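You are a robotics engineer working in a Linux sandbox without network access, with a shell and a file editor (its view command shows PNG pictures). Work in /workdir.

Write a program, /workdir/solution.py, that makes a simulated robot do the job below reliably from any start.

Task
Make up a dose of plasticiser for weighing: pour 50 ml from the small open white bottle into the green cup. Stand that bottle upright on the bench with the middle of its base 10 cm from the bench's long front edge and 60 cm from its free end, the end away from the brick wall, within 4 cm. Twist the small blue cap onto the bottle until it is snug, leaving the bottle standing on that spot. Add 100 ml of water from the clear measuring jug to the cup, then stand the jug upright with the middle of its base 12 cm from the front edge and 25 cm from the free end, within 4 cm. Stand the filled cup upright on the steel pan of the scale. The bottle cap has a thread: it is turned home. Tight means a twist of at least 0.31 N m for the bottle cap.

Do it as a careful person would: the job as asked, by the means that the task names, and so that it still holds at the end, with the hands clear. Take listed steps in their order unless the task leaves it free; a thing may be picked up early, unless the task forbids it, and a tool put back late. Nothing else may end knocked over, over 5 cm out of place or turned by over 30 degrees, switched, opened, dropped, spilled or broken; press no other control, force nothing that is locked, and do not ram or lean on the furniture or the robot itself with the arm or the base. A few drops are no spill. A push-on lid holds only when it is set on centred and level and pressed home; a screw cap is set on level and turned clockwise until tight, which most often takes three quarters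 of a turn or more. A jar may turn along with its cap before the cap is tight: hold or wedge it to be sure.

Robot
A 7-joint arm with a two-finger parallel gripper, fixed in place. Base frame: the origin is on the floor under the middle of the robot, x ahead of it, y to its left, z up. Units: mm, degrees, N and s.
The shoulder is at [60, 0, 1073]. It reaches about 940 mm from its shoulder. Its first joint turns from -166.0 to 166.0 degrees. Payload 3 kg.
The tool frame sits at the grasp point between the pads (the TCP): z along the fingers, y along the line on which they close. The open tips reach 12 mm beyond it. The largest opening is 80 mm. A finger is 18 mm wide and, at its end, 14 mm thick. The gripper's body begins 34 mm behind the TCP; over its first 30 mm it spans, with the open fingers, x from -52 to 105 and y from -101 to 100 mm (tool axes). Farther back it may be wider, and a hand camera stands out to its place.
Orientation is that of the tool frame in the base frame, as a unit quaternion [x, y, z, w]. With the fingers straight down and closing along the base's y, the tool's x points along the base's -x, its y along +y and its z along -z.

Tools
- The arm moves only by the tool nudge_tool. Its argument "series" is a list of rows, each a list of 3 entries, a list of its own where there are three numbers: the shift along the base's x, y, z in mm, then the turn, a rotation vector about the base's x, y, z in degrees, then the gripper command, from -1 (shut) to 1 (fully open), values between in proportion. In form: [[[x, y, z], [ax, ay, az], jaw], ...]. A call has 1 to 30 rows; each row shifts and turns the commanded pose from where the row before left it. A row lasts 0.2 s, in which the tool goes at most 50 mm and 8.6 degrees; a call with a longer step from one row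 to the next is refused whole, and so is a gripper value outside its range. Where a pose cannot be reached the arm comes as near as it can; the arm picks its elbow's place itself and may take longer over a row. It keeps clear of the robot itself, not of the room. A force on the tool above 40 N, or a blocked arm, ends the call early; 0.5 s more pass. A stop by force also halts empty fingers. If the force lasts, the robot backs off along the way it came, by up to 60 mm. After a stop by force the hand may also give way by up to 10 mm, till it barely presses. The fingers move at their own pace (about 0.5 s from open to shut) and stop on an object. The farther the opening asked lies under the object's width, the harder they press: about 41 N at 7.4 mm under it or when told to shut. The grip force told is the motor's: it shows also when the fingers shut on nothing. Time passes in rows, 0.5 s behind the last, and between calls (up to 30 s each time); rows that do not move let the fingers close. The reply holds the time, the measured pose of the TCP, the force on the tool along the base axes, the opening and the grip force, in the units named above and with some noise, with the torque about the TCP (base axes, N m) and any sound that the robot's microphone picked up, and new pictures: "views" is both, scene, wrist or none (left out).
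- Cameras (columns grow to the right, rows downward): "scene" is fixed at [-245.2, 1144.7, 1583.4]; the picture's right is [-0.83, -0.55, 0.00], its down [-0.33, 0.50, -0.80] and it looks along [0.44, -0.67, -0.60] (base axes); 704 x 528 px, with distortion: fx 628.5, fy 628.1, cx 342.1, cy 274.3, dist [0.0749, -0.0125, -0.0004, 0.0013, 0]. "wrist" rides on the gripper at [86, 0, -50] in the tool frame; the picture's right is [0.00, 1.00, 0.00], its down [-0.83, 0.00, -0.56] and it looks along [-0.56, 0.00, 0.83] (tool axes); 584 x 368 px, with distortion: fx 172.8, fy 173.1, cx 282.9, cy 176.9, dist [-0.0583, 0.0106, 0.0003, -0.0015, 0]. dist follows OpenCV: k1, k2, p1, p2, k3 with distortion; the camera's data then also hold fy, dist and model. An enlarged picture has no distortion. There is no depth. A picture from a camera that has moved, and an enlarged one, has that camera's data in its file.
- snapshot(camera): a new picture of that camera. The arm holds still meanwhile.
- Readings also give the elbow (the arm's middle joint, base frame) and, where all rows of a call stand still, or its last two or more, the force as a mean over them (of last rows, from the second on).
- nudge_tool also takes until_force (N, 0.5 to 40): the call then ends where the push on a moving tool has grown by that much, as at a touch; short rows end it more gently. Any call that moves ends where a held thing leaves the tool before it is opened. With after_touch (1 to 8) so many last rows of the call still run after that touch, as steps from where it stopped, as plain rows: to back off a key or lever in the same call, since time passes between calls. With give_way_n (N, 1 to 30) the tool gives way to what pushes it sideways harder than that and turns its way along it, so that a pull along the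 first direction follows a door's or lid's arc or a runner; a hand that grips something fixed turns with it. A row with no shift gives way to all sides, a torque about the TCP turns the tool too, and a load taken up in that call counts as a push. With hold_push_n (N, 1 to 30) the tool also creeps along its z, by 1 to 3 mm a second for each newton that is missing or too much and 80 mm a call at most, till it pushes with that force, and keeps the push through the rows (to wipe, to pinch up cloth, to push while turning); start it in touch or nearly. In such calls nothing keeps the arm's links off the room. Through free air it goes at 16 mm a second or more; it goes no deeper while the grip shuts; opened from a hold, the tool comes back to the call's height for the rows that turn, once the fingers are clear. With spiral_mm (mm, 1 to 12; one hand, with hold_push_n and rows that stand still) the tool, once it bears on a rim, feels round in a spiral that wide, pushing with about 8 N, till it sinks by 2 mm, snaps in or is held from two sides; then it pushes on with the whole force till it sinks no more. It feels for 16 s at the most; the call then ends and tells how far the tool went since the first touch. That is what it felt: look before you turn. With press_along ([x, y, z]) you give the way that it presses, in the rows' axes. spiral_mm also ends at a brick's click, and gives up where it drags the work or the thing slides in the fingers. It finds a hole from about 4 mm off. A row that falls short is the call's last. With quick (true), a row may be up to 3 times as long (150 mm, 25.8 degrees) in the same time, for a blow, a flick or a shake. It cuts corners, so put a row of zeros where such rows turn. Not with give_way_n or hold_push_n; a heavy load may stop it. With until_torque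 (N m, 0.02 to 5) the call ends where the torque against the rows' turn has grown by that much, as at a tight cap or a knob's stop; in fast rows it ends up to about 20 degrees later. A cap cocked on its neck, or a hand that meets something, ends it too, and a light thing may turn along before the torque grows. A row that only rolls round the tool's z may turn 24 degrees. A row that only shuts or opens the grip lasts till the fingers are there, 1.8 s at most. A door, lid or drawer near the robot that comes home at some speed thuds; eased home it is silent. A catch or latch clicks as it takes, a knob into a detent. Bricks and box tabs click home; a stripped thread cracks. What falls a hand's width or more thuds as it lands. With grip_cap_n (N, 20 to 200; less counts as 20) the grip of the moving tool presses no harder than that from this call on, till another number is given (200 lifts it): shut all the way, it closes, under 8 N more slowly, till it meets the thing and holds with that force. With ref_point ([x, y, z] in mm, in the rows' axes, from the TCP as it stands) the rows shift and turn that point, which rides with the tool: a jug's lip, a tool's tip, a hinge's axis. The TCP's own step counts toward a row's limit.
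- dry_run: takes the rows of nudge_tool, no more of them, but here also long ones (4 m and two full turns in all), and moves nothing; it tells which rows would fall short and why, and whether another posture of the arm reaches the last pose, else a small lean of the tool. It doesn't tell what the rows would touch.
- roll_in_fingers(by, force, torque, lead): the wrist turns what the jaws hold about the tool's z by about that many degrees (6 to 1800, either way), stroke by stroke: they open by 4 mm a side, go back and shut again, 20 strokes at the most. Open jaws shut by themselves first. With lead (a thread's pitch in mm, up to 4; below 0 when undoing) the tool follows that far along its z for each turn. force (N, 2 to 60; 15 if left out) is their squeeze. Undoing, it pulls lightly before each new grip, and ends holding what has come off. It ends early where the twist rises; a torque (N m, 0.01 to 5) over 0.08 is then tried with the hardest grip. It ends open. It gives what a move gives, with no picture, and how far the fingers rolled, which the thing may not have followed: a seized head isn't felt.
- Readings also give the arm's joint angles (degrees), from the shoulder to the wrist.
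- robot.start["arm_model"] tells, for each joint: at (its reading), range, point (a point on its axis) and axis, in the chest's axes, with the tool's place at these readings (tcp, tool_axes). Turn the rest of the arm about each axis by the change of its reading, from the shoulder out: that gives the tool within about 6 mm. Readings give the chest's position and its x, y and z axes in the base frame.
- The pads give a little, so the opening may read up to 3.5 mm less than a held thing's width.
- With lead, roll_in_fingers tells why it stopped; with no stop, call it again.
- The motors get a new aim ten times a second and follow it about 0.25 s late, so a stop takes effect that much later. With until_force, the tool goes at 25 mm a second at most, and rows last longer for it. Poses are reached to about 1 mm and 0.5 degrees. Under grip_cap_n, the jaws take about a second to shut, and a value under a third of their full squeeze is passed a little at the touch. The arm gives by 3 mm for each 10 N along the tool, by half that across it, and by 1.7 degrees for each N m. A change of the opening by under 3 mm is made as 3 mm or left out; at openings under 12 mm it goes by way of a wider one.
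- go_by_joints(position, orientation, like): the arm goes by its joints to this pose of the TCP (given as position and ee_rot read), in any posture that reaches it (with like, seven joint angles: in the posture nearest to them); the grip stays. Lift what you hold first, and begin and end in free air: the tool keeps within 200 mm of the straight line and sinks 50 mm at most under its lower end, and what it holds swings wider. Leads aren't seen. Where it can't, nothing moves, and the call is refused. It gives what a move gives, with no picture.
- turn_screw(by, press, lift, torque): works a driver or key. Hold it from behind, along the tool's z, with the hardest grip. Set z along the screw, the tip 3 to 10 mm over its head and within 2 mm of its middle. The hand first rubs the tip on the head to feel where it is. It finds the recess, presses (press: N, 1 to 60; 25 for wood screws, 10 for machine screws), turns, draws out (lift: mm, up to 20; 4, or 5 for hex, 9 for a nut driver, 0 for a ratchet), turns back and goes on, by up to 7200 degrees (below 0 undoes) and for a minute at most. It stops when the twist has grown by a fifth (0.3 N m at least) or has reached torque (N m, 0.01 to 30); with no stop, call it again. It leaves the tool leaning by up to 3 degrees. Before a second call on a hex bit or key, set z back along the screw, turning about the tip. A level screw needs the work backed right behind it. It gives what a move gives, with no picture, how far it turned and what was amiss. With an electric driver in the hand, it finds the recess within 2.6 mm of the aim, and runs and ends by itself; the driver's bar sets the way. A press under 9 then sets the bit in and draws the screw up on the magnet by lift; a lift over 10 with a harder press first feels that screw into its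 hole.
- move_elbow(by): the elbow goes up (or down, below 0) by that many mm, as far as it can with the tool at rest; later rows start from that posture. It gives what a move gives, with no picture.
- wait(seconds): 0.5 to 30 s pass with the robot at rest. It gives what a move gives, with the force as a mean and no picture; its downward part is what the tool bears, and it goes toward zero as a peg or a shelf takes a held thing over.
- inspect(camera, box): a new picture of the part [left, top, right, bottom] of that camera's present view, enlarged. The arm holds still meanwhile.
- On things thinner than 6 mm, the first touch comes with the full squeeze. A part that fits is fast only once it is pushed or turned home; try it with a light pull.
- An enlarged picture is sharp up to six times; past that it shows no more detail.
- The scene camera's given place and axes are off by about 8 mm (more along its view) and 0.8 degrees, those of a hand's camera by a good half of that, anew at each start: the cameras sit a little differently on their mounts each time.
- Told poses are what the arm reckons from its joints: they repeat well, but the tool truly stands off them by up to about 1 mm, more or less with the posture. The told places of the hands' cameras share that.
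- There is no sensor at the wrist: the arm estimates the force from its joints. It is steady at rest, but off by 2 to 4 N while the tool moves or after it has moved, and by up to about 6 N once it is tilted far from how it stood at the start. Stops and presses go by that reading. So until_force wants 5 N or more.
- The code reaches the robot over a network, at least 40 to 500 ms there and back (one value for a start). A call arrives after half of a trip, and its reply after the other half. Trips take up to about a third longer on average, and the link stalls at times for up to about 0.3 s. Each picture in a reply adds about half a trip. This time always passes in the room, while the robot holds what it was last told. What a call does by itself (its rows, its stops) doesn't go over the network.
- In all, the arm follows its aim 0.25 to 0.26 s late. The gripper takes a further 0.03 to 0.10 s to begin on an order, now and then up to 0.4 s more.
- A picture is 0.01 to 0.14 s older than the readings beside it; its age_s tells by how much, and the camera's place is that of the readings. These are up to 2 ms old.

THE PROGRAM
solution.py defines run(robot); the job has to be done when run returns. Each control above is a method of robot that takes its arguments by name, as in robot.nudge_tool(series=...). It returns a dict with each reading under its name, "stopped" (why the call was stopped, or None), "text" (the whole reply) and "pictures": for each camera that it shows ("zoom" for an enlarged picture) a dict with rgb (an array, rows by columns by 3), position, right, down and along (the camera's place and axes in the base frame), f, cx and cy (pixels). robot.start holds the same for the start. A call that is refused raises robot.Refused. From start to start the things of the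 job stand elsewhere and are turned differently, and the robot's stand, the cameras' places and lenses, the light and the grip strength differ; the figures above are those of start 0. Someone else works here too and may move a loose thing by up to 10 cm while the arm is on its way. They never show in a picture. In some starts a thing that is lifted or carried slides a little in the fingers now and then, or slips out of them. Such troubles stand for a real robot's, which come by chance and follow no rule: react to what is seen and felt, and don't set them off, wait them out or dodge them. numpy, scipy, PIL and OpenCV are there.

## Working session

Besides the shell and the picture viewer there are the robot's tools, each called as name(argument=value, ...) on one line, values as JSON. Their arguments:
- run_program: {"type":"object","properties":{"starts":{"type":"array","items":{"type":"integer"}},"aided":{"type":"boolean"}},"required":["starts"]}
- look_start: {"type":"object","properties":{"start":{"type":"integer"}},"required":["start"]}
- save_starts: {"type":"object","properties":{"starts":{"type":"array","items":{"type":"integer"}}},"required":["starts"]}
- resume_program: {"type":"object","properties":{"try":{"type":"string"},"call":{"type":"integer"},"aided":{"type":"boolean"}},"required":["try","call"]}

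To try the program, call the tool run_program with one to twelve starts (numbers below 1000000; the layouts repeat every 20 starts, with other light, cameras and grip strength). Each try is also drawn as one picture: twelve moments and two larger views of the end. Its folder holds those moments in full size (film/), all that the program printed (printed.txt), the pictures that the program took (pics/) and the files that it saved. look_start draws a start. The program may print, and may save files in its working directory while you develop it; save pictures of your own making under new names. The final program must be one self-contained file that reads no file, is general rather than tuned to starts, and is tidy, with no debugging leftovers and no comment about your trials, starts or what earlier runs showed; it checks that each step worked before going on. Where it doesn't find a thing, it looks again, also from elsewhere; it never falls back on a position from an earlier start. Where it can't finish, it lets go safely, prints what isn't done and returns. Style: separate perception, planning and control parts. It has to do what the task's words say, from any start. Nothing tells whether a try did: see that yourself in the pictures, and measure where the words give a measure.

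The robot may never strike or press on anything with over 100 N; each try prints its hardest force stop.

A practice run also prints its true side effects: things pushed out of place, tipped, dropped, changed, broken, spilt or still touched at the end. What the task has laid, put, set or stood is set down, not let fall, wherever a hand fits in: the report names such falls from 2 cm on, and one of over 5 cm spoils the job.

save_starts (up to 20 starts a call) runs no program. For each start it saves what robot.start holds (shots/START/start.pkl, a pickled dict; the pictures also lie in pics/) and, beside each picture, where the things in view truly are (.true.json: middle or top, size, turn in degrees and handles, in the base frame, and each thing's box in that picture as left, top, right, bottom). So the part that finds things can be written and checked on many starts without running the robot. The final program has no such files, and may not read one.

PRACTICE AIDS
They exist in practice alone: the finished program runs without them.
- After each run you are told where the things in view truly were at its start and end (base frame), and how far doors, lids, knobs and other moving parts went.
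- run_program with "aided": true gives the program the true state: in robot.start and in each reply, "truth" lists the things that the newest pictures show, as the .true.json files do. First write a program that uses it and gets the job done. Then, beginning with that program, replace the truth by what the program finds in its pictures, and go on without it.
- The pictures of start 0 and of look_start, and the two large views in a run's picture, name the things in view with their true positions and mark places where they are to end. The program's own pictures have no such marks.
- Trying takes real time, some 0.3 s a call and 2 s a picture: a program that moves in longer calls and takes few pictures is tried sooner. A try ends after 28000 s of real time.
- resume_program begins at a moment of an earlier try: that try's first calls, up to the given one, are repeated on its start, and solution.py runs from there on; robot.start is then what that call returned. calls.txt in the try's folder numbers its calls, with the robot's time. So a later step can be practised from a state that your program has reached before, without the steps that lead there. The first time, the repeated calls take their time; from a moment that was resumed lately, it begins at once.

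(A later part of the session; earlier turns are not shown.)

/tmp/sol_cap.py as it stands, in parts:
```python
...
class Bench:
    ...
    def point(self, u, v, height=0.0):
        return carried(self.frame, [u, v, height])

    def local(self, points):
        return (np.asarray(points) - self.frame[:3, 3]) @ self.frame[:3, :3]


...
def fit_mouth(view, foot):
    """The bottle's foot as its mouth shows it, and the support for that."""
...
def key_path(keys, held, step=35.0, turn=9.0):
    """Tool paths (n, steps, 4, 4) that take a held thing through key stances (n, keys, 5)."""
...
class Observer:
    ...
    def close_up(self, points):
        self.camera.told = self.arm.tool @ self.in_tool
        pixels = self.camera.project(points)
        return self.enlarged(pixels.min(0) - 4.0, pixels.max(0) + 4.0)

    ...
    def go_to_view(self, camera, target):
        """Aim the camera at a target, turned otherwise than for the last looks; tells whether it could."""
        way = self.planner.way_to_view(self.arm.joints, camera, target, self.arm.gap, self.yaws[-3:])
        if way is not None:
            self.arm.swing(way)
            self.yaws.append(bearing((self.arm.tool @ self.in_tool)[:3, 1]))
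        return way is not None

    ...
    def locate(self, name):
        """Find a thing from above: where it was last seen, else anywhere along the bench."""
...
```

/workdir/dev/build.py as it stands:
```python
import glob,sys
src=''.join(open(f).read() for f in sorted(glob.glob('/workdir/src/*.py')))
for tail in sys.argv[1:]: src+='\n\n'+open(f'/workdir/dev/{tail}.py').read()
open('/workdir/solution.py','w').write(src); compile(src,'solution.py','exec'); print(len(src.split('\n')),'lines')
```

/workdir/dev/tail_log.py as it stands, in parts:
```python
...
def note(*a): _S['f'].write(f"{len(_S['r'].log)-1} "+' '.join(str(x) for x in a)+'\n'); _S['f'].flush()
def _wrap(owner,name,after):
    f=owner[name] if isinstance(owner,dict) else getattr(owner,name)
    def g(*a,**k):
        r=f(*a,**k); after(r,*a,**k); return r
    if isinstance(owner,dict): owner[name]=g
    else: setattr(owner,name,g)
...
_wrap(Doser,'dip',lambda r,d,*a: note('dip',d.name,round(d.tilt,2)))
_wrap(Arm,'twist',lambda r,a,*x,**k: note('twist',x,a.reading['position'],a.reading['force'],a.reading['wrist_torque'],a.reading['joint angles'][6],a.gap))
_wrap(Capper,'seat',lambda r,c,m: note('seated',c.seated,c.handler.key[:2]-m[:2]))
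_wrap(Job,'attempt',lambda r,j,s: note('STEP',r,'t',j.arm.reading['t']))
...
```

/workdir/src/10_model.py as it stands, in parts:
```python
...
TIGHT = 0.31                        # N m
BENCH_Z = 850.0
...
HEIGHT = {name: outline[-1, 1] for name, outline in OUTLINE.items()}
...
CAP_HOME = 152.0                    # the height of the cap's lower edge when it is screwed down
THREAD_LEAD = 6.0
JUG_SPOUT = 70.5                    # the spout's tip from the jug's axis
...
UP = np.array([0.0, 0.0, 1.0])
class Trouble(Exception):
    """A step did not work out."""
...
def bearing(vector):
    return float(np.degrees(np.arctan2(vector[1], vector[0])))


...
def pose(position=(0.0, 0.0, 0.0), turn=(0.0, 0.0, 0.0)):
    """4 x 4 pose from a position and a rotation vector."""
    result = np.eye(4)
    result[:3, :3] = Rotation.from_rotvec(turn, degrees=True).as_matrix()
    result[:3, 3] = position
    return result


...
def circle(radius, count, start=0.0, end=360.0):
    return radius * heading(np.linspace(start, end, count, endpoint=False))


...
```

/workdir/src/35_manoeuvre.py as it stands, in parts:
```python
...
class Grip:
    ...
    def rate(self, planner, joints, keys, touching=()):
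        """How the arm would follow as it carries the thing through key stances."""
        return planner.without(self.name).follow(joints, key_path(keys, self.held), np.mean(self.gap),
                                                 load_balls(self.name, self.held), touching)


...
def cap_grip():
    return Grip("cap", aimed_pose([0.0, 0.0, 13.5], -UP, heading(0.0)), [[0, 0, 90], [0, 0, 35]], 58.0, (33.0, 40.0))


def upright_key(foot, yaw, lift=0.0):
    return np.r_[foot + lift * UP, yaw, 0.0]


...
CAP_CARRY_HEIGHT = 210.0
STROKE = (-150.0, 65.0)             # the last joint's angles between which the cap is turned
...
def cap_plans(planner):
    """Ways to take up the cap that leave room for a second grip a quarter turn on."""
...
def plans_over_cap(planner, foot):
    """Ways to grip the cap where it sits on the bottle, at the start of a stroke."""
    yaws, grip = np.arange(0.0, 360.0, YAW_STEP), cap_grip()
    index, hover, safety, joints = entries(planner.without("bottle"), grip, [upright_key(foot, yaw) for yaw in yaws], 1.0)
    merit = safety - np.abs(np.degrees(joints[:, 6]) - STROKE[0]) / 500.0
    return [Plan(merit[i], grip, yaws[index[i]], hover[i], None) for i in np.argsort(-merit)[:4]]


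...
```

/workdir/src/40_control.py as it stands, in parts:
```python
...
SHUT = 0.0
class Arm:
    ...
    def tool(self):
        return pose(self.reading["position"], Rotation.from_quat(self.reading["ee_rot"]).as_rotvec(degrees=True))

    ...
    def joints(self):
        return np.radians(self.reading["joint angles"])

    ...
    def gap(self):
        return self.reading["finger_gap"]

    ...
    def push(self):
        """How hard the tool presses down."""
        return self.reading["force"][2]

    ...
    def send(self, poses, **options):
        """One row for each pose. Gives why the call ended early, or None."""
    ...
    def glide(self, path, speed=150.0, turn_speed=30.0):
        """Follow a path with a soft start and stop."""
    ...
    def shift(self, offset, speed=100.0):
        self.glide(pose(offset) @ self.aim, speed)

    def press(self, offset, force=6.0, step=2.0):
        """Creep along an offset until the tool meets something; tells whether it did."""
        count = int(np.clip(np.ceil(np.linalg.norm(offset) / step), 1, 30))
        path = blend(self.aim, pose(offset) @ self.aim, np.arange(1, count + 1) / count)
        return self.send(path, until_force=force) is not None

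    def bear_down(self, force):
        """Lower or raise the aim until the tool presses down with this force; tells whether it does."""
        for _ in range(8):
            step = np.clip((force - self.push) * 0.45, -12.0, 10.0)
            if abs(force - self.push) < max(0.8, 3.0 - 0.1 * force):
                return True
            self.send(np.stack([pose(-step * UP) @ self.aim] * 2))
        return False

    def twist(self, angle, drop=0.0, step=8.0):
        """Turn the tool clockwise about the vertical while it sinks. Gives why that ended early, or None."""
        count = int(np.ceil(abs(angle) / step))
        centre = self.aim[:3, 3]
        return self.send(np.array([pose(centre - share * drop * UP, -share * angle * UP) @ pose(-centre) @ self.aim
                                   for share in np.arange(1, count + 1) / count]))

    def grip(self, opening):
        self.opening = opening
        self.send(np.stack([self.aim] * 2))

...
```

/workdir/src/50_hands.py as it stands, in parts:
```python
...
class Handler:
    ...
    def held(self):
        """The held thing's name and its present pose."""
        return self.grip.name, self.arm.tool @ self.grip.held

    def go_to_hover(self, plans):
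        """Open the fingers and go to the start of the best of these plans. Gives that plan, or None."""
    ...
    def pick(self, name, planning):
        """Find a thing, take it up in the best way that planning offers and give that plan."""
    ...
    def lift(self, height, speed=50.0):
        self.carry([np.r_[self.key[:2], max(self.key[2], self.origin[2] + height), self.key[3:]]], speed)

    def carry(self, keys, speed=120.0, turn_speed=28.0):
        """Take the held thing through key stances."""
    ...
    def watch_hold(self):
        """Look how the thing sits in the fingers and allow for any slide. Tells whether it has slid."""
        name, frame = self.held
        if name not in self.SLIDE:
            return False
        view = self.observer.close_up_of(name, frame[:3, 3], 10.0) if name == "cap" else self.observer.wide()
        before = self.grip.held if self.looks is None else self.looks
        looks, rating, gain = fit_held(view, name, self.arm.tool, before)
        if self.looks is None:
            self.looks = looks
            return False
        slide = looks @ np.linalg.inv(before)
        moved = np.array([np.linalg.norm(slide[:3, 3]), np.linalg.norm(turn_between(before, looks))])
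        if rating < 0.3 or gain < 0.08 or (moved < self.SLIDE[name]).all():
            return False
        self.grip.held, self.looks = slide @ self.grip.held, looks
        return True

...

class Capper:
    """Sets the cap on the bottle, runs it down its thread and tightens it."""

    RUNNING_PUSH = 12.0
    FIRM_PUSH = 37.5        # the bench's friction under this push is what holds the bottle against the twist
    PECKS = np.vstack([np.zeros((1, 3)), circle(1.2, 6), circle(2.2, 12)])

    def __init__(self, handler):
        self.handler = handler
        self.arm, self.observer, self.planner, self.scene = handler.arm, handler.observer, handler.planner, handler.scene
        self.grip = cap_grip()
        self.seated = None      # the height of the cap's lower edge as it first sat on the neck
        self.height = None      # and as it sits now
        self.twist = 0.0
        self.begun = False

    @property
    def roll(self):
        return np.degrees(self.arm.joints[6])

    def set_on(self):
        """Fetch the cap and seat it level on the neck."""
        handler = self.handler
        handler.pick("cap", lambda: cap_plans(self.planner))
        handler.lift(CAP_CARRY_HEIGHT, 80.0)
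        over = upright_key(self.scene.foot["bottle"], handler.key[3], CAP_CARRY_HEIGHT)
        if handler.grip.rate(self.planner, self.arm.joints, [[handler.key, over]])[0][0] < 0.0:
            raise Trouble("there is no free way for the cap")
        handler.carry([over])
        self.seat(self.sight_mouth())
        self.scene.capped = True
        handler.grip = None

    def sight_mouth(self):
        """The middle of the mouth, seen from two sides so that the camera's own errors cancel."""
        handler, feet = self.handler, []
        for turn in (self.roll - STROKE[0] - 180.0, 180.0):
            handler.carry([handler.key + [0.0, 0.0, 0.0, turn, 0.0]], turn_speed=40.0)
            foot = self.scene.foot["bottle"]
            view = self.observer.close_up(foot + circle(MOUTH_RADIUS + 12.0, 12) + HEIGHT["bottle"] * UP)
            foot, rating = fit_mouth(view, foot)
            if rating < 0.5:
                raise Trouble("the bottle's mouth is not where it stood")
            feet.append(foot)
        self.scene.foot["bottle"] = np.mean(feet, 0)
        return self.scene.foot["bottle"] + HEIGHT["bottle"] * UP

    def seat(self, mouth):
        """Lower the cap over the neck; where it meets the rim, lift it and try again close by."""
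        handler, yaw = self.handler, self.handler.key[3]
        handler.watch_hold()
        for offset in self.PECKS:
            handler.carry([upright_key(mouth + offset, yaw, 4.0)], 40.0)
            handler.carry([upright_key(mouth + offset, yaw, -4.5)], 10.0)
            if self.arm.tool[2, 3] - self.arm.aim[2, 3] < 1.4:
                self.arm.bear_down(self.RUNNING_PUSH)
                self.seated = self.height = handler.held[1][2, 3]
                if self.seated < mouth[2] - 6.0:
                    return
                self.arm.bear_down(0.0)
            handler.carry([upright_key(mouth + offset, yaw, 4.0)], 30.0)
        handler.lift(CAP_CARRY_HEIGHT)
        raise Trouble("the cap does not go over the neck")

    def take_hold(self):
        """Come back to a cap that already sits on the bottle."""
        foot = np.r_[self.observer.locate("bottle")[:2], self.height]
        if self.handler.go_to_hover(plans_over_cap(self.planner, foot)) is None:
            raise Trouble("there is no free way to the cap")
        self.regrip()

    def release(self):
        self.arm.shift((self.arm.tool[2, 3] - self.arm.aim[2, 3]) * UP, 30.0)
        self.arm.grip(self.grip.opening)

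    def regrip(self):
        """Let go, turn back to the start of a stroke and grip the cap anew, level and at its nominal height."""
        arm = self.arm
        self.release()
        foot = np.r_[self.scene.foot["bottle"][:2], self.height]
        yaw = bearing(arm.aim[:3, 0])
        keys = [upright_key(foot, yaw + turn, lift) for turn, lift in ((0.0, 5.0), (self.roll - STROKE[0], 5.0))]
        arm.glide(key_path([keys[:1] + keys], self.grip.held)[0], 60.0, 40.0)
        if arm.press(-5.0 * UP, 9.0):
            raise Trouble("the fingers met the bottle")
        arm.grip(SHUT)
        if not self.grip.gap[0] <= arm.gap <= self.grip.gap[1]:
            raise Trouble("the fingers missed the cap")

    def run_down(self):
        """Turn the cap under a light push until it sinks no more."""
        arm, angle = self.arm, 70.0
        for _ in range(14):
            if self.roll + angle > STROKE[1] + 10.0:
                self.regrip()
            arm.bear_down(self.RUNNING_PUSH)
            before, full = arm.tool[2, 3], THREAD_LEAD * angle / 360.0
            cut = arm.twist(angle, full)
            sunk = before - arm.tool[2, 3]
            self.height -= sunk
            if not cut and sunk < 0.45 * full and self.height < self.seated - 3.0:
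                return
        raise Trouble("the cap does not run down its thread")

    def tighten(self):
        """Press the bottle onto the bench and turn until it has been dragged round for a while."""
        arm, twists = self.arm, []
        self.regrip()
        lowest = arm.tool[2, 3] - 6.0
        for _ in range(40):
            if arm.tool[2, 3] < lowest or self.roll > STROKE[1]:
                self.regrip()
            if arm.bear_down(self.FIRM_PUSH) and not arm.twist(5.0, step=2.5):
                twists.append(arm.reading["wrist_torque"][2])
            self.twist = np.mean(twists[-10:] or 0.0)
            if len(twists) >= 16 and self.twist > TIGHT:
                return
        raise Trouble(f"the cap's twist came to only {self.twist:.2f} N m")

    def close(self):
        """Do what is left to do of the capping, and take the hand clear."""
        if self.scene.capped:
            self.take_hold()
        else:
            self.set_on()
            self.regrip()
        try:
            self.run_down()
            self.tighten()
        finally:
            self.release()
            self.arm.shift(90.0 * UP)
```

```bash
cd /workdir && python3 - <<'EOF'
import re
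p='src/50_hands.py'; s=open(p).read()
a=s.index('class Capper:')
s=s[:a]+'''class Capper:
    """Sets the cap on the bottle, runs it down its thread and tightens it."""

    RUNNING_PUSH = 12.0
    FIRM_PUSH = 36.0        # the bench's friction under this push is what holds the bottle against the twist
    TWIST_ERROR = 0.05      # how far the arm's reading of the twist may be off
    PECKS = np.vstack([np.zeros((1, 3)), circle(1.2, 6), circle(2.2, 12)])

    def __init__(self, handler):
        self.handler = handler
        self.arm, self.observer, self.planner, self.scene = handler.arm, handler.observer, handler.planner, handler.scene
        self.grip = cap_grip()
        self.sank = []          # for each turn on the thread, whether the cap went down
        self.twist = 0.0
        self.begun = False

    @property
    def roll(self):
        return np.degrees(self.arm.joints[6])

    def set_on(self):
        """Fetch the cap and seat it level on the neck."""
        handler = self.handler
        handler.pick("cap", lambda: cap_plans(self.planner))
        handler.lift(CAP_CARRY_HEIGHT, 80.0)
        over = upright_key(self.scene.foot["bottle"], handler.key[3], CAP_CARRY_HEIGHT)
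        if handler.grip.rate(self.planner, self.arm.joints, [[handler.key, over]])[0][0] < 0.0:
            raise Trouble("there is no free way for the cap")
        handler.carry([over])
        self.seat(self.sight_mouth())
        self.scene.capped = True
        handler.grip = None

    def sight_mouth(self):
        """The middle of the mouth, seen from two sides so that the camera's own errors cancel."""
        handler, feet = self.handler, []
        for turn in (self.roll - STROKE[0] - 180.0, 180.0):
            handler.carry([handler.key + [0.0, 0.0, 0.0, turn, 0.0]], turn_speed=40.0)
            foot = self.scene.foot["bottle"]
            view = self.observer.close_up(foot + circle(MOUTH_RADIUS + 12.0, 12) + HEIGHT["bottle"] * UP)
            foot, rating = fit_mouth(view, foot)
            if rating < 0.4:
                raise Trouble("the bottle's mouth is not where it stood")
            feet.append(foot)
        self.scene.foot["bottle"] = np.mean(feet, 0)
        return self.scene.foot["bottle"] + HEIGHT["bottle"] * UP

    def seat(self, mouth):
        """Lower the cap over the neck; where it meets the rim, lift it and try again close by."""
        handler, yaw = self.handler, self.handler.key[3]
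        handler.watch_hold()
        for offset in self.PECKS:
            handler.carry([upright_key(mouth + offset, yaw, 4.0)], 40.0)
            handler.carry([upright_key(mouth + offset, yaw, -4.5)], 10.0)
            if self.arm.tool[2, 3] - self.arm.aim[2, 3] < 1.4:
                self.arm.bear_down(self.RUNNING_PUSH)
                if mouth[2] - 18.0 < handler.held[1][2, 3] < mouth[2] - 6.0:
                    return
                self.arm.bear_down(0.0)
            handler.carry([upright_key(mouth + offset, yaw, 4.0)], 30.0)
        handler.lift(CAP_CARRY_HEIGHT)
        raise Trouble("the cap does not go over the neck")

    def come_back(self):
        """Return to a cap that already sits on the bottle."""
        foot = self.observer.locate("bottle") + CAP_HOME * UP
        if self.handler.go_to_hover(plans_over_cap(self.planner, foot)) is None:
            raise Trouble("there is no free way to the cap")

    def release(self):
        self.arm.shift((self.arm.tool[2, 3] - self.arm.aim[2, 3]) * UP, 30.0)
        self.arm.grip(self.grip.opening)

    def regrip(self):
        """Let go, turn back to the start of a stroke and grip the cap anew, level and with the whole pads."""
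        arm = self.arm
        self.release()
        foot, yaw = self.scene.foot["bottle"] + CAP_HOME * UP, bearing(arm.aim[:3, 0])
        keys = [upright_key(foot, yaw + turn) for turn in (0.0, 0.0, self.roll - STROKE[0])]
        arm.glide(key_path([keys], self.grip.held)[0], 60.0, 40.0)
        if arm.press(-4.0 * UP, 9.0):
            raise Trouble("the fingers met the bottle")
        arm.grip(SHUT)
        if not self.grip.gap[0] <= arm.gap <= self.grip.gap[1]:
            raise Trouble("the fingers missed the cap")

    def turn(self, angle, push, drop=0.0, step=8.0):
        """Turn the cap on under a push. Gives how far it sank, or None if that was cut short."""
        arm = self.arm
        if self.roll + angle > STROKE[1] + 10.0 or arm.tool[2, 3] < BENCH_Z + CAP_HOME + 3.0:
            self.regrip()
        if not arm.bear_down(push):
            return None
        before = arm.tool[2, 3]
        if arm.twist(angle, drop, step):
            return None
        self.scene.foot["bottle"] = np.r_[arm.tool[:2, 3], BENCH_Z]
        return before - arm.tool[2, 3]

    def run_down(self):
        """Turn the cap under a light push until it has gone down its thread and sinks no more."""
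        drop = THREAD_LEAD * 70.0 / 360.0
        for _ in range(14):
            sunk = self.turn(70.0, self.RUNNING_PUSH, drop)
            if sunk is not None:
                self.sank.append(sunk > 0.45 * drop)
            if sum(self.sank) >= 2 and not any(self.sank[-2:]):
                return
        raise Trouble("the cap does not run down its thread")

    def tighten(self):
        """Press the bottle onto the bench and turn until it has been dragged round for a while."""
        twists = []
        self.regrip()
        for _ in range(36):
            if self.turn(5.0, self.FIRM_PUSH, step=2.5) is not None:
                twists.append(self.arm.reading["wrist_torque"][2])
            self.twist = np.mean(twists[-12:] or 0.0)
            if len(twists) >= 18 and self.twist > TIGHT:
                return
        if self.twist < TIGHT - self.TWIST_ERROR:
            raise Trouble(f"the cap's twist came to only {self.twist:.2f} N m")

    def close(self):
        """Do what is left to do of the capping, and take the hand clear."""
        if self.scene.capped:
            self.come_back()
        else:
            self.set_on()
        try:
            self.regrip()
            self.run_down()
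            self.tighten()
        finally:
            self.release()
            self.arm.shift(90.0 * UP)
'''
s=s.replace('''        slide = looks @ np.linalg.inv(before)
        moved''','''        sight = self.observer.in_tool[:3, 3] / np.linalg.norm(self.observer.in_tool[:3, 3])
        looks[:3, 3] -= np.clip((looks @ np.linalg.inv(before))[:3, 3] @ sight, -3.0, 3.0) * sight      # depth is vague
        slide = looks @ np.linalg.inv(before)
        moved''')
open(p,'w').write(s)
p='src/40_control.py'; s=open(p).read()
a=s.index('    def bear_down'); b=s.index('    def twist')
s=s[:a]+'''    def bear_down(self, force):
        """Press down with this force, giving way to the side; tells whether the tool does."""
        for _ in range(10):
            if abs(force - self.push) < max(1.2, 3.0 - 0.1 * force):
                return True
            aside = np.r_[self.reading["force"][:2], 0.0]
            step = 0.2 * aside * (np.linalg.norm(aside) > 3.0) - np.clip(0.35 * (force - self.push), -12.0, 7.0) * UP
            self.send(np.stack([pose(step) @ self.aim] * 2))
        return False

'''+s[b:]
open(p,'w').write(s)
p='src/10_model.py'; s=open(p).read()
s=s.replace('THREAD_LEAD = 6.0','THREAD_LEAD = 4.5'); open(p,'w').write(s)
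p='dev/tail_log.py'; s=open(p).read()
s=s.replace("note('seated',c.seated,","note('seated',c.arm.tool[2,3],")
s=s.replace("_wrap(Arm,'twist',lambda r,a,*x,**k: note('twist',x,a.reading['position'],a.reading['force'],a.reading['wrist_torque'],a.reading['joint angles'][6],a.gap))",
"_wrap(Capper,'turn',lambda r,c,*x,**k: note('twist',x[0],r and round(r,2),c.arm.reading['position'],c.arm.reading['force'],c.arm.reading['wrist_torque'][2],c.arm.reading['joint angles'][6],c.arm.gap))")
open(p,'w').write(s)
EOF
cat src/35_manoeuvre.py
```

```text
# ---- grips, and the ways that the held things take

LIP = {"bottle": 16.0, "jug": JUG_SPOUT}
POUR_TILTS = {"bottle": (44.0, 96.0), "jug": (40.0, 80.0)}      # from where the lip is kept over the cup; the most
CARRY_HEIGHT = 115.0
GAUGE_HEIGHT = 330.0                # of the camera
YAW_STEP = 15.0

# A way to take a thing up: how good it is, the grip, the thing's yaw, the posture at the hover, where it is to go.
Plan = collections.namedtuple("Plan", "merit grip yaw hover goal")


class Grip:
    """A way to hold a thing: the tool's pose and its way in, both in the thing's frame."""

    def __init__(self, name, tool, way_in, opening, gap, gauges=()):
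        self.name = name
        self.held = np.linalg.inv(tool)
        self.way_in = np.array(way_in, float)       # offsets from the grasp, the farthest first
        self.opening = opening                      # on the way in
        self.gap = gap                              # least and most opening that means a hold
        self.gauges = gauges                        # (tilt, offset of the cup from the camera) with a free view

    def tool_at(self, key, offset=(0.0, 0.0, 0.0)):
        return stance(key) @ pose(offset) @ np.linalg.inv(self.held)

    def entry(self, keys, step=30.0):
        """Tool paths from the hover to the grasp for things at these stances."""
        corners = np.vstack([self.way_in, np.zeros(3)])
        offsets = [corners[:1]] + [np.linspace(a, b, int(np.linalg.norm(b - a) / step) + 2)[1:]
                                   for a, b in zip(corners, corners[1:])]
        return np.stack([self.tool_at(keys, offset) for offset in np.vstack(offsets)], -3)

    def rate(self, planner, joints, keys, touching=()):
        """How the arm would follow as it carries the thing through key stances."""
        return planner.without(self.name).follow(joints, key_path(keys, self.held), np.mean(self.gap),
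                                                 load_balls(self.name, self.held), touching)


def bottle_grip():
    """Round the body, from the side; the bottle pours away from the hand."""
    return Grip("bottle", aimed_pose([-7.0, 0.0, 80.0], [1.0, 0.0, -0.2126], UP), [[-70, 0, 120], [-70, 0, 0]],
                80.0, (62.0, 74.0), [(44.0, np.array([0.0, side * 190.0, 0.0])) for side in (-1, 1)])


def rim_grip(name, angle, side, slant=0.0, depth=18.0):
    """A pinch of the wall from above, at this angle round the rim, the hand slanted along the wall."""
    (low, _), (high, height) = OUTLINE[name]
    lean = (high - low) / height
    outward, along = heading(angle), side * heading(angle + 90.0)
    tool = aimed_pose((high - 1.0 - lean * depth) * outward + (height - depth) * UP, -UP - lean * outward, along)
    tool = tool @ pose(turn=[0.0, slant, 0.0])
    back = -tool[:3, 2]
    return Grip(name, tool, [100.0 * back + 30.0 * outward * (name == "cup"), 35.0 * back], 30.0, (0.6, 7.0),
                [(0.0, 145.0 * outward - 40.0 * along)])


def cap_grip():
    return Grip("cap", aimed_pose([0.0, 0.0, 13.5], -UP, heading(0.0)), [[0, 0, 90], [0, 0, 35]], 58.0, (33.0, 40.0))


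def upright_key(foot, yaw, lift=0.0):
    return np.r_[foot + lift * UP, yaw, 0.0]


def merit_of(safety, travel):
    return safety - travel / 3000.0


def entries(planner, grip, keys, lift):
    """Ways to take a thing up from these stances: (index of the stance, hover posture, safety, lifted posture)."""
    keys = np.array(keys)
    paths = grip.entry(keys)
    index, hover = postures(paths[:, 0])
    if not len(index):
        return index, hover, np.zeros(0), hover
    safety, joints, _ = planner.follow(hover, paths[index], grip.opening, touching=(grip.name, "bench"))
    lifts = np.stack([keys[index], keys[index] + [0.0, 0.0, lift, 0.0, 0.0]], 1)
    lift_safety, joints, _ = planner.follow(joints, key_path(lifts, grip.held), grip.opening, touching=(grip.name, "bench"))
    return index, hover, np.minimum(safety, lift_safety), joints


def safest(safety, joints, keep):
    """Indices of the few safest postures."""
    order = np.argsort(-safety - joint_margin(joints) / 1000.0)[:keep]
    return order[safety[order] >= safety[order[0]] - 0.25]


def transfers(key, goal, yaw, height):
    """Key stances from where a thing is held to just over its goal: straight, coming down early, and bowed."""
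    top = max(key[2], BENCH_Z + height)
    start, end, over = np.r_[key[:2], top, key[3:]], np.r_[goal[:2], top, yaw, 0.0], upright_key(goal, yaw, 30.0)
    middle = (start + end) / 2.0
    bow = np.r_[130.0 * heading(bearing(middle[:3] - ARM_FOOT)), 0.0, 0.0]
    return [[key, start, np.r_[middle[:4], 0.0], end, over],
            [key, start, middle, np.r_[(middle[:3] + end[:3]) / 2.0, end[3:]], over],
            [key, start, middle + bow, end, over]]


def placings(planner, grip, joints, keys, goal, height):
    """For each posture and stance the best way to put the held thing down: (merits, key stances)."""
    turns = np.arange(-150.0, 151.0, YAW_STEP * 2)
    paths = np.array([path for key in keys for turn in turns for path in transfers(key, goal, key[3] + turn, height)])
    index = np.repeat(np.arange(len(keys)), len(paths) // len(keys))
    safety, joints, travel = grip.rate(planner, joints[index], paths)
    yaws = paths[:, -1, 3]
    stands = np.array([upright_key(goal, yaw) for yaw in yaws])
    leave = planner.without(grip.name).follow(joints, grip.entry(stands)[:, ::-1], grip.opening, touching=("bench",))[0]
    if grip.name == "jug":
        handles = goal - JUG_HANDLE[1] * heading(yaws) + 40.0 * UP
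        leave = np.minimum(leave, planner.distance(handles, ("jug", "bench")) / 60.0)
    merit = merit_of(np.minimum(safety, leave), travel).reshape(len(keys), -1)
    return merit.max(1), paths[np.arange(len(keys)) * merit.shape[1] + merit.argmax(1)]


# ---- pouring

def pour_key(name, cup, yaw, tilt):
    """The stance that holds the lip as low over the cup as the vessel's side allows."""
    height = HEIGHT[name]
    heights = np.linspace(0.0, height, 60)
    radii = np.interp(heights, OUTLINE[name][:, 1], OUTLINE[name][:, 0])
    radii = np.maximum(radii, LIP[name] - 0.6 * (height - heights))
    c, s = np.cos(np.radians(tilt)), np.sin(np.radians(tilt))
    ahead, above = radii * c + heights * s, heights * c - radii * s
    back = 12.0 + ahead[-1]
    outside = np.maximum(back - ahead - OUTLINE["cup"][-1, 0], 0.0)
    room = 18.0
    needed = HEIGHT["cup"] + np.sqrt(np.maximum(room ** 2 - outside ** 2, 0.0)) - above
    lift = max(needed[outside < room].max(), 30.0 - above.min())
    return np.r_[cup - back * heading(yaw) + lift * UP, yaw, tilt]


class Pouring:
    """The stances of a vessel that pours into the cup, and the search for good headings for them."""

    def __init__(self, planner, grip, goal):
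        self.planner, self.grip, self.goal = planner, grip, goal
        self.low, self.high = POUR_TILTS[grip.name]

    @property
    def cup(self):
        return self.planner.scene.foot["cup"]

    def gauge_key(self, yaw, side):
        """The stance from which the camera looks past the vessel into the cup."""
        tilt, offset = self.grip.gauges[side]
        key = np.array([0.0, 0.0, 0.0, yaw, tilt])
        camera = (self.grip.tool_at(key) @ WRIST_CAMERA)[:3, 3]
        key[:3] = self.cup + GAUGE_HEIGHT * UP - carried(pose(turn=[0, 0, yaw]), offset) - camera
        return key

    def to_gauge(self, key, yaw, side):
        gauge = self.gauge_key(yaw, side)
        return [key, np.r_[key[:2], max(key[2], gauge[2]), key[3:]], gauge]

    def tilting(self, yaw, start, end, count=None):
        tilts = np.linspace(start, end, count or int(abs(end - start) / 6.0) + 2)
        return [pour_key(self.grip.name, self.cup, yaw, tilt) for tilt in tilts]

    def dip(self, yaw, side, tilt):
        """From the gauging stance to pouring at this tilt."""
        gauge, keys = self.gauge_key(yaw, side), self.tilting(yaw, self.low, tilt)
        return [gauge, np.r_[keys[0][:2], max(gauge[2], keys[0][2]), keys[0][3:]]] + keys

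    def headings(self, joints, keys, keep=12):
        """The best of all ways on from these postures and stances: (merit, which of them, yaw, side)."""
        options = list(itertools.product(range(len(keys)), np.arange(-180.0, 181.0, YAW_STEP), range(len(self.grip.gauges))))
        options = [(i, keys[i, 3] + turn, side) for i, turn, side in options]
        safety, joints, travel = self.grip.rate(self.planner, joints[[i for i, _, _ in options]],
                                                [self.to_gauge(keys[i], yaw, side) for i, yaw, side in options])
        good = np.flatnonzero(safety >= min(safety.max(), LEAST_SAFETY))
        dip_safety, _, dip_travel = self.grip.rate(self.planner, joints[good],
                                                   [self.dip(*options[i][1:], self.high) for i in good], ("cup",))
        merit = merit_of(np.minimum(safety[good], dip_safety), travel[good] + dip_travel)
        best = np.argsort(-merit)[:keep]
        gauges = np.array([self.gauge_key(*options[i][1:]) for i in good[best]])
        merit = np.minimum(merit[best], 0.1 + placings(self.planner, self.grip, joints[good[best]], gauges,
                                                       self.goal, CARRY_HEIGHT)[0])
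        return (merit.max(),) + options[good[best[np.argmax(merit)]]]

    def pickings(self, yaws):
        """The best way to pick the vessel up with one of these yaws: (merit, yaw, posture at the hover)."""
        foot = self.planner.scene.foot[self.grip.name]
        index, hover, safety, joints = entries(self.planner, self.grip, [upright_key(foot, yaw) for yaw in yaws], CARRY_HEIGHT)
        if not len(index):
            return -np.inf, 0.0, None
        good = safest(safety, joints, 10)
        merit, which, _, _ = self.headings(joints[good], np.array([upright_key(foot, yaws[i], CARRY_HEIGHT) for i in index[good]]))
        return min(merit, safety[good[which]]), yaws[index[good[which]]], hover[good[which]]


def vessel_plans(planner, name, goal):
    """Ways to take up a vessel for pouring. The jug is pinched beside its handle, where it hangs steadiest."""
    if name == "bottle":
        grip = bottle_grip()
        merit, yaw, hover = Pouring(planner, grip, goal).pickings(np.arange(0.0, 360.0, YAW_STEP))
        return [Plan(merit, grip, yaw, hover, goal)]
    plans = []
    for liking, angle, slants in ((1.0, 153.0, (0.0,)), (0.9, 153.0, (15.0, -15.0)), (0.6, 125.0, (0.0, 15.0, -15.0))):
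        for way_round, side, slant in itertools.product((1, -1), (1, -1), slants):
            grip = rim_grip(name, way_round * angle, side, slant, 16.0 if slant else 22.0)
            merit, yaw, hover = Pouring(planner, grip, goal).pickings([planner.scene.yaw[name]])
            plans.append(Plan(liking * merit, grip, yaw, hover, goal))
        if max(plan.merit for plan in plans) > 0.55 * liking:
            break
    return plans


def capacity(name):
    """How much a vessel keeps at each tilt: (tilts, volumes)."""
    inner = INNER[name]
    x, z = np.meshgrid(np.arange(-60.0, 60.0, 0.25), np.arange(inner[0, 1], HEIGHT[name], 0.25))
    cells = 2.0 * np.sqrt(np.maximum(np.interp(z, inner[:, 1], inner[:, 0]) ** 2 - x * x, 0.0)) * 0.25 ** 2 / 1000.0
    tilts = np.arange(POUR_TILTS[name][0], POUR_TILTS[name][1] + 0.1, 2.0)
    return tilts, np.array([cells[(z - HEIGHT[name]) * np.cos(tilt) < (x - LIP[name] + 2.5) * np.sin(tilt)].sum()
                            for tilt in np.radians(tilts)])


def next_tilt(name, tilt, amount):
    """The tilt that pours this amount at the most from a vessel that has run dry at a given tilt."""
    tilts, volumes = capacity(name)
    return float(np.interp(amount - np.interp(tilt, tilts, volumes), -volumes, tilts))


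# ---- the cup and the cap

CUP_CARRY_HEIGHT = 200.0
CAP_CARRY_HEIGHT = 210.0
STROKE = (-150.0, 65.0)             # the last joint's angles between which the cap is turned


def cup_plans(planner, goals):
    """Ways to take up the cup for one of these goals, the first liked best."""
    foot, yaws = planner.scene.foot["cup"], np.arange(0.0, 360.0, 20.0)
    plans = []
    for slant, side in itertools.product((0.0, 20.0), (1, -1)):
        grip = rim_grip("cup", 0.0, side, slant)
        index, hover, safety, joints = entries(planner, grip, [upright_key(foot, yaw) for yaw in yaws], CUP_CARRY_HEIGHT)
        if not len(index):
            continue
        good = safest(safety, joints, 24)
        keys = np.array([upright_key(foot, yaws[i], CUP_CARRY_HEIGHT) for i in index[good]])
        for goal in goals:
            merit = np.minimum(safety[good], placings(planner, grip, joints[good], keys, goal, CUP_CARRY_HEIGHT)[0])
            best = good[np.argmax(merit)]
            liking = 1.0 - slant / 70.0 - np.linalg.norm(goal - goals[0]) / 200.0
            plans.append(Plan(merit.max() * liking, grip, yaws[index[best]], hover[best], goal))
            if merit.max() > 0.9:
                break
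        if max(plan.merit for plan in plans) > 0.72:
            break
    return plans


def cap_plans(planner):
    """Ways to take up the cap that leave room for a second grip a quarter turn on."""
    foot, yaws, grip = planner.scene.foot["cap"], np.arange(0.0, 360.0, YAW_STEP), cap_grip()
    index, hover, safety, joints = entries(planner, grip, [upright_key(foot, yaw) for yaw in yaws], 25.0)
    if not len(index):
        return []
    keys = [[upright_key(foot, yaws[i] + turn, lift) for turn, lift in ((0, 25), (90, 25), (90, 0), (90, 60))]
            for i in index]
    turn_safety, joints, _ = planner.follow(joints, key_path(keys, grip.held), grip.opening, touching=("cap", "bench"))
    merit = np.minimum(safety, turn_safety) - np.abs(np.degrees(joints[:, 6]) - np.mean(STROKE)) / 1000.0
    return [Plan(merit[i], grip, yaws[index[i]], hover[i], None) for i in np.argsort(-merit)[:4]]


def plans_over_cap(planner, foot):
    """Ways to grip the cap where it sits on the bottle, at the start of a stroke."""
    yaws, grip = np.arange(0.0, 360.0, YAW_STEP), cap_grip()
    index, hover, safety, joints = entries(planner.without("bottle"), grip, [upright_key(foot, yaw) for yaw in yaws], 1.0)
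    merit = safety - np.abs(np.degrees(joints[:, 6]) - STROKE[0]) / 500.0
    return [Plan(merit[i], grip, yaws[index[i]], hover[i], None) for i in np.argsort(-merit)[:4]]


def room_at(planner, name, places):
    """How much room a thing would have at each of these places."""
    balls = body_balls(name)[:8 * max(1, int(HEIGHT[name] / 35))]
    return (planner.distance(places[:, None] + balls[:, :3], (name, "bench")) - balls[:, 3]).min(1)


def free_spot(planner, name, spot, reach=21.0):
    """The place on the bench near a spot that leaves a thing room: (place, room)."""
    places = spot + np.vstack([np.zeros((1, 3))] + [circle(reach * share, 16) for share in (0.33, 0.67, 1.0)])
    room = np.minimum(room_at(planner, name, places), planner.scene.bench.local(places)[:, 1] - OUTLINE[name][0, 0] + 15.0)
    best = np.argmax(np.minimum(room, 35.0) - 10.0 * np.linalg.norm(places - spot, axis=1) / reach)
    return places[best], room[best]


def clear_place(planner):
    """A place for the cup between the two spots that is out of the way of both."""
    scene = planner.scene
    places = grid(scene.bench.frame, np.arange(330.0, 560.0, 10.0), np.arange(80.0, 200.0, 10.0)).reshape(-1, 3)
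    room = room_at(planner, "cup", places)
    for name, spot in SPOTS.items():
        apart = np.linalg.norm(places - scene.bench.point(*spot), axis=1)
        room = np.minimum(room, apart - OUTLINE[name][:, 0].max() - OUTLINE["cup"][-1, 0])
    return places[np.argmax(room)]
```

```bash
cd /workdir && cat > dev/tail_full.py <<'EOF'
def dev_run(robot):
    _run(robot)
    j=_S['j']; b=j.scene.bench
    if j.scene.pan is not None and j.scene.foot.get('cup',[0,0,0])[2]==PAN_Z:
        u=b.local(j.scene.pan)[0]
        if j.observer.go_to_view(b.point(u,200,400),b.point(u,380,60)):
            v=j.observer.close_up(np.array([b.point(u-90,350,30),b.point(u+90,350,30),b.point(u-90,440,90),b.point(u+90,440,90)]))
            note('DISPLAY')
EOF
python3 dev/build.py tail_log tail_full; cat src/26_close.py; grep -n "def find_pan" -A25 src/24_bench.py
```

```text
2149 lines


# ---- close looks: what the hand holds, the bottle's mouth, the level in the cup

CUP_FLOOR = 4.5                     # the inner floor's height
CUP_INNER = (36.8, 0.153)           # the inner radius there, and its growth with height


def mouth_edges():
    ring = circle(1.0, 72)
    return [Edge("light", (MOUTH_RADIUS - 1.0) * ring + HEIGHT["bottle"] * UP, -ring, 0.5)]


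def fit_mouth(view, foot):
    """The bottle's foot as its mouth shows it, and the support for that."""
    key, rating = np.r_[foot, 0.0, 0.0], 0.0
    for width, step, count in ((1.2, 0.8, 7), (0.6, 0.25, 3)):
        key, rating = best_of(lambda keys: support(view, mouth_edges(), stance(keys), width),
                              key, [step, step, 0, 0, 0], count, 2)
    return key[:3], rating


def fit_held(view, name, tool, held):
    """A held thing's pose in the tool, allowing for a slide or turn on the pads: (pose, support, gain in support)."""
    def slid(tried):
        frames = np.tile(np.eye(4), (len(tried), 1, 1))
        frames[:, :3, :3] = Rotation.from_rotvec(tried[:, 3:] * [0.0, 1.0, 0.0], degrees=True).as_matrix()
        frames[:, :3, 3] = tried[:, :3]
        return frames @ held

    def rater(near, scale):
        contour = contour_of(name, eye_in(tool @ slid(near[None])[0], view))
        return lambda tried: support(view, [contour], tool @ slid(tried), scale, 0.3)

    still = np.zeros(4)
    found = [best_of(rater(still, 6.0), still, [2.5, 0.0, 2.5, 2.5], 5, 1)[0], still]
    for scale, steps in ((2.5, [1.0, 0.6, 1.0, 0.8]), (1.2, [0.35, 0.3, 0.35, 0.3])):
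        found = [best_of(rater(each, scale), each, steps, 2, 1)[0] for each in found]
    ratings = [float(rater(each, 1.2)(each[None])[0]) for each in found + [still]]
    best = int(np.argmax(ratings[:2]))
    return slid(found[best][None])[0], ratings[best], ratings[best] - ratings[2]


def cup_volume(level):
    depth = max(level - CUP_FLOOR, 0.0)
    low, high = CUP_INNER[0], CUP_INNER[0] + CUP_INNER[1] * depth
    return np.pi * depth * (low * low + low * high + high * high) / 3000.0


def wall_chart(view, cup, channel):
    """The cup's far inner wall, unrolled: (heights, a column of the channel for each way round)."""
    heights = np.arange(CUP_FLOOR - 6.0, 70.0, 0.1)
    ways = heading(bearing(cup - view.eye) + np.arange(-50.0, 50.1, 2.0))
    radii = CUP_INNER[0] + CUP_INNER[1] * (heights - CUP_FLOOR)
    return heights, view.sample(channel, cup + radii[:, None, None] * ways + heights[:, None, None] * UP)


def read_level(view, cup):
    """How high the liquid stands in the cup; its floor's height if none shows."""
    heights, chart = wall_chart(view, cup, "green")
    span = 12
    rise = np.nan_to_num(chart[2 * span:] - chart[:-2 * span])
    steepest = rise.argmax(0)
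    sharp = rise.max(0) > 0.25
    if sharp.mean() < 0.4:
        return CUP_FLOOR
    return float(np.median(heights[steepest[sharp] + span]))
41:def find_pan(views, bench):
42-    """The middle of the scale's pan and the support for it."""
43-    wide, deep = PAN_SIZE[0] / 2, PAN_SIZE[1] / 2
44-    ahead, below = SCALE_FRONT[0], SCALE_FRONT[1] - (PAN_Z - BENCH_Z)
45-    edges = [line_edge("light", [-wide, y, 0.0], [wide, y, 0.0], [0.0, 1.0, 0.0], 0.25, signed=False) for y in (-deep, deep)]
46-    edges += [line_edge("tan", [x, -deep, 0.0], [x, deep / 2, 0.0], [-np.sign(x), 0.0, 0.0], 0.12) for x in (-wide, wide)]
47-    edges.append(line_edge("tan", [-wide, -ahead, below], [wide, -ahead, below], [0.0, 1.0, 0.0], 0.12))
48-
49-    def rate(tried, width):
50-        keys = np.column_stack([carried(bench.frame, np.column_stack([tried[:, :2], np.full(len(tried), PAN_Z - BENCH_Z)])),
51-                                bench.yaw + tried[:, 2], np.zeros(len(tried))])
52-        return sum(support(view, edges, stance(keys), width, 0.85) for view in views) / len(views)
53-
54-    tried = np.array(list(itertools.product(np.arange(150.0, 650.0, 6.0), np.arange(420.0, 720.0, 6.0), [0.0])))
55-    starts = tried[np.argsort(-rate(tried, 6.0))[:12]]
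56-    best, rating = max((best_of(lambda each: rate(each, 3.5), start, [3.0, 3.0, 1.5], 2, 2) for start in starts),
57-                       key=lambda found: found[1])
58-    return bench.point(best[0], best[1], PAN_Z - BENCH_Z), rating
59-
60-
61-def refit_bench(views, bench):
62-    """The bench's corner and yaw that fit its edges best in all these pictures."""
63-    edges = [line_edge("tan", [10.0, 0.0, 0.0], [900.0, 0.0, 0.0], [0.0, -1.0, 0.0], 0.5),
64-             line_edge("tan", [0.0, 10.0, 0.0], [0.0, 330.0, 0.0], [-1.0, 0.0, 0.0], 0.5)]
65-
66-    def frames(tried):
```

run_program(starts=[26,21], aided=true)

```text
start 26: the program ran to its end; ended at 972 s after 507 calls; force stops 1, the hardest at 45 N; side effects: none; picture: runs/019_start26/film.png
truly, at the start (base frame, mm): plasticiser bottle middle [484.0, 329.0, 932.0], turned -120.0 degrees; mixing cup middle [230.0, 340.0, 893.0], turned 0.0 degrees; front of the bench top [650.0, 340.0, 850.0], turned 0.0 degrees; measuring jug middle [85.0, 340.0, 922.0], turned 0.0 degrees; bench scale pan top [90.0, 780.0, 955.0], turned 0.0 degrees; mortar dropping middle [350.0, 520.0, 861.0], turned 100.0 degrees; bottle cap middle [600.0, 330.0, 858.0], turned 0.0 degrees; half brick middle [470.0, 555.0, 878.0], turned 8.0 degrees; masonry sponge middle [220.0, 520.0, 873.0]
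truly, at the end (base frame, mm): plasticiser bottle middle [362.0, 300.0, 932.0], turned 30.0 degrees; mixing cup middle [91.0, 778.0, 998.0], turned 156.0 degrees; front of the bench top [650.0, 340.0, 850.0], turned 0.0 degrees; measuring jug middle [10.0, 330.0, 922.0], turned 8.0 degrees; scrubbing brush middle [47.0, 520.0, 892.0], turned 2.0 degrees; bench scale tare button middle [150.0, 616.0, 914.0], slid to -0.0 (shut 0.0, open 2.0); masonry sponge middle [220.0, 520.0, 873.0]; bench scale middle [90.0, 760.0, 1060.0], turned 0.0 degrees; wire brush middle [-165.0, 635.0, 870.0], turned 93.0 degrees; mortar dropping middle [350.0, 520.0, 861.0], turned 100.0 degrees
truly, parts that move: bench scale tare button slides from 0 (shut) to 2 (open) mm: -0 at the start, -0 to -0 on the way, -0 at the end; power isolator turns from -90 (shut) to 0 (open) degrees: 0 at the start, 0 to 0 on the way, 0 at the end; belt direction switch turns from -40 (shut) to 40 (open) degrees: 40 at the start, 40 to 40 on the way, 40 at the end; mortar pump slides from 0 (shut) to 35 (open) mm: -0 at the start, -0 to -0 on the way, -0 at the end; start button slides from 0 (shut) to 5 (open) mm: -0 at the start, -0 to -0 on the way, -0 at the end; stop button slides from 0 (shut) to 5 (open) mm: -0 at the start, -0 to -0 on the way, -0 at the end; belt speed dial turns from -60 (shut) to 60 (open) degrees: 0 at the start, 0 to 0 on the way, 0 at the end; agitator switch turns from -40 (shut) to 40 (open) degrees: -40 at the start, -40 to -40 on the way, -40 at the end
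Done: find the bench and the things.
Mishap: a move was cut short (stopped in row 15: the force on the tool passed its limit at 45 N (the readings are from after the stop); the commanded pose is now the measured one).
Done: pour the plasticiser (58 ml).
Done: stand the bottle on its spot (3 mm off).
Mishap: the cap's twist came to only 0.26 N m.
Done: cap the bottle (0.32 N m, 19 mm off).
Done: add the water (100 ml).
Done: stand the jug on its spot (2 mm off).
Done: stand the cup on the scale (1 mm from the pan's middle).
Done: check that all is in place (bottle 19 mm off, jug 2 mm off).

start 21: the program ran to its end; ended at 725 s after 336 calls; force stops 1, the hardest at 40 N; side effects: none; picture: runs/019_start21/film.png
truly, at the start (base frame, mm): plasticiser bottle middle [594.0, 405.0, 932.0], turned 170.0 degrees; mixing cup middle [307.0, 422.0, 893.0], turned -81.0 degrees; front of the bench top [750.0, 390.0, 850.0], turned 0.0 degrees; measuring jug middle [89.0, 440.0, 922.0], turned -15.0 degrees; bench scale pan top [190.0, 842.0, 955.0], turned 0.0 degrees; scrubbing brush middle [147.0, 582.0, 892.0], turned 2.0 degrees; masonry sponge middle [320.0, 582.0, 873.0]; bench scale tare button middle [250.0, 678.0, 914.0], slid to -0.0 (shut 0.0, open 2.0); mortar dropping middle [450.0, 582.0, 861.0], turned 100.0 degrees; bench scale middle [190.0, 822.0, 1060.0], turned 0.0 degrees
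truly, at the end (base frame, mm): plasticiser bottle middle [456.0, 363.0, 932.0], turned -40.0 degrees; mixing cup middle [174.0, 832.0, 998.0], turned 7.0 degrees; front of the bench top [750.0, 390.0, 850.0], turned 0.0 degrees; measuring jug middle [86.0, 382.0, 922.0], turned 163.0 degrees; scrubbing brush middle [147.0, 582.0, 892.0], turned 2.0 degrees; bench scale tare button middle [250.0, 678.0, 914.0], slid to -0.0 (shut 0.0, open 2.0); masonry sponge middle [320.0, 582.0, 873.0]; bottle cap middle [456.0, 363.0, 1010.0], turned -37.0 degrees; bench scale middle [190.0, 822.0, 1060.0], turned 0.0 degrees; wire brush middle [-65.0, 697.0, 870.0], turned 93.0 degrees
truly, parts that move: bench scale tare button slides from 0 (shut) to 2 (open) mm: -0 at the start, -0 to -0 on the way, -0 at the end; mortar pump slides from 0 (shut) to 35 (open) mm: -0 at the start, -0 to -0 on the way, -0 at the end; power isolator turns from -90 (shut) to 0 (open) degrees: 0 at the start, 0 to 0 on the way, 0 at the end; belt direction switch turns from -40 (shut) to 40 (open) degrees: 40 at the start, 40 to 40 on the way, 40 at the end; stop button slides from 0 (shut) to 5 (open) mm: -0 at the start, -0 to -0 on the way, -0 at the end; start button slides from 0 (shut) to 5 (open) mm: -0 at the start, -0 to -0 on the way, -0 at the end; agitator switch turns from -40 (shut) to 40 (open) degrees: -40 at the start, -40 to -40 on the way, -40 at the end; emergency stop slides from 0 (shut) to 8 (open) mm: 0 at the start, 0 to 0 on the way, 0 at the end
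Done: find the bench and the things.
Done: pour the plasticiser (56 ml).
Done: stand the bottle on its spot (4 mm off).
Done: cap the bottle (0.40 N m, 7 mm off).
Done: add the water (100 ml).
Done: stand the jug on its spot (3 mm off).
Done: stand the cup on the scale (1 mm from the pan's middle).
Done: check that all is in place (bottle 7 mm off, jug 2 mm off).
```

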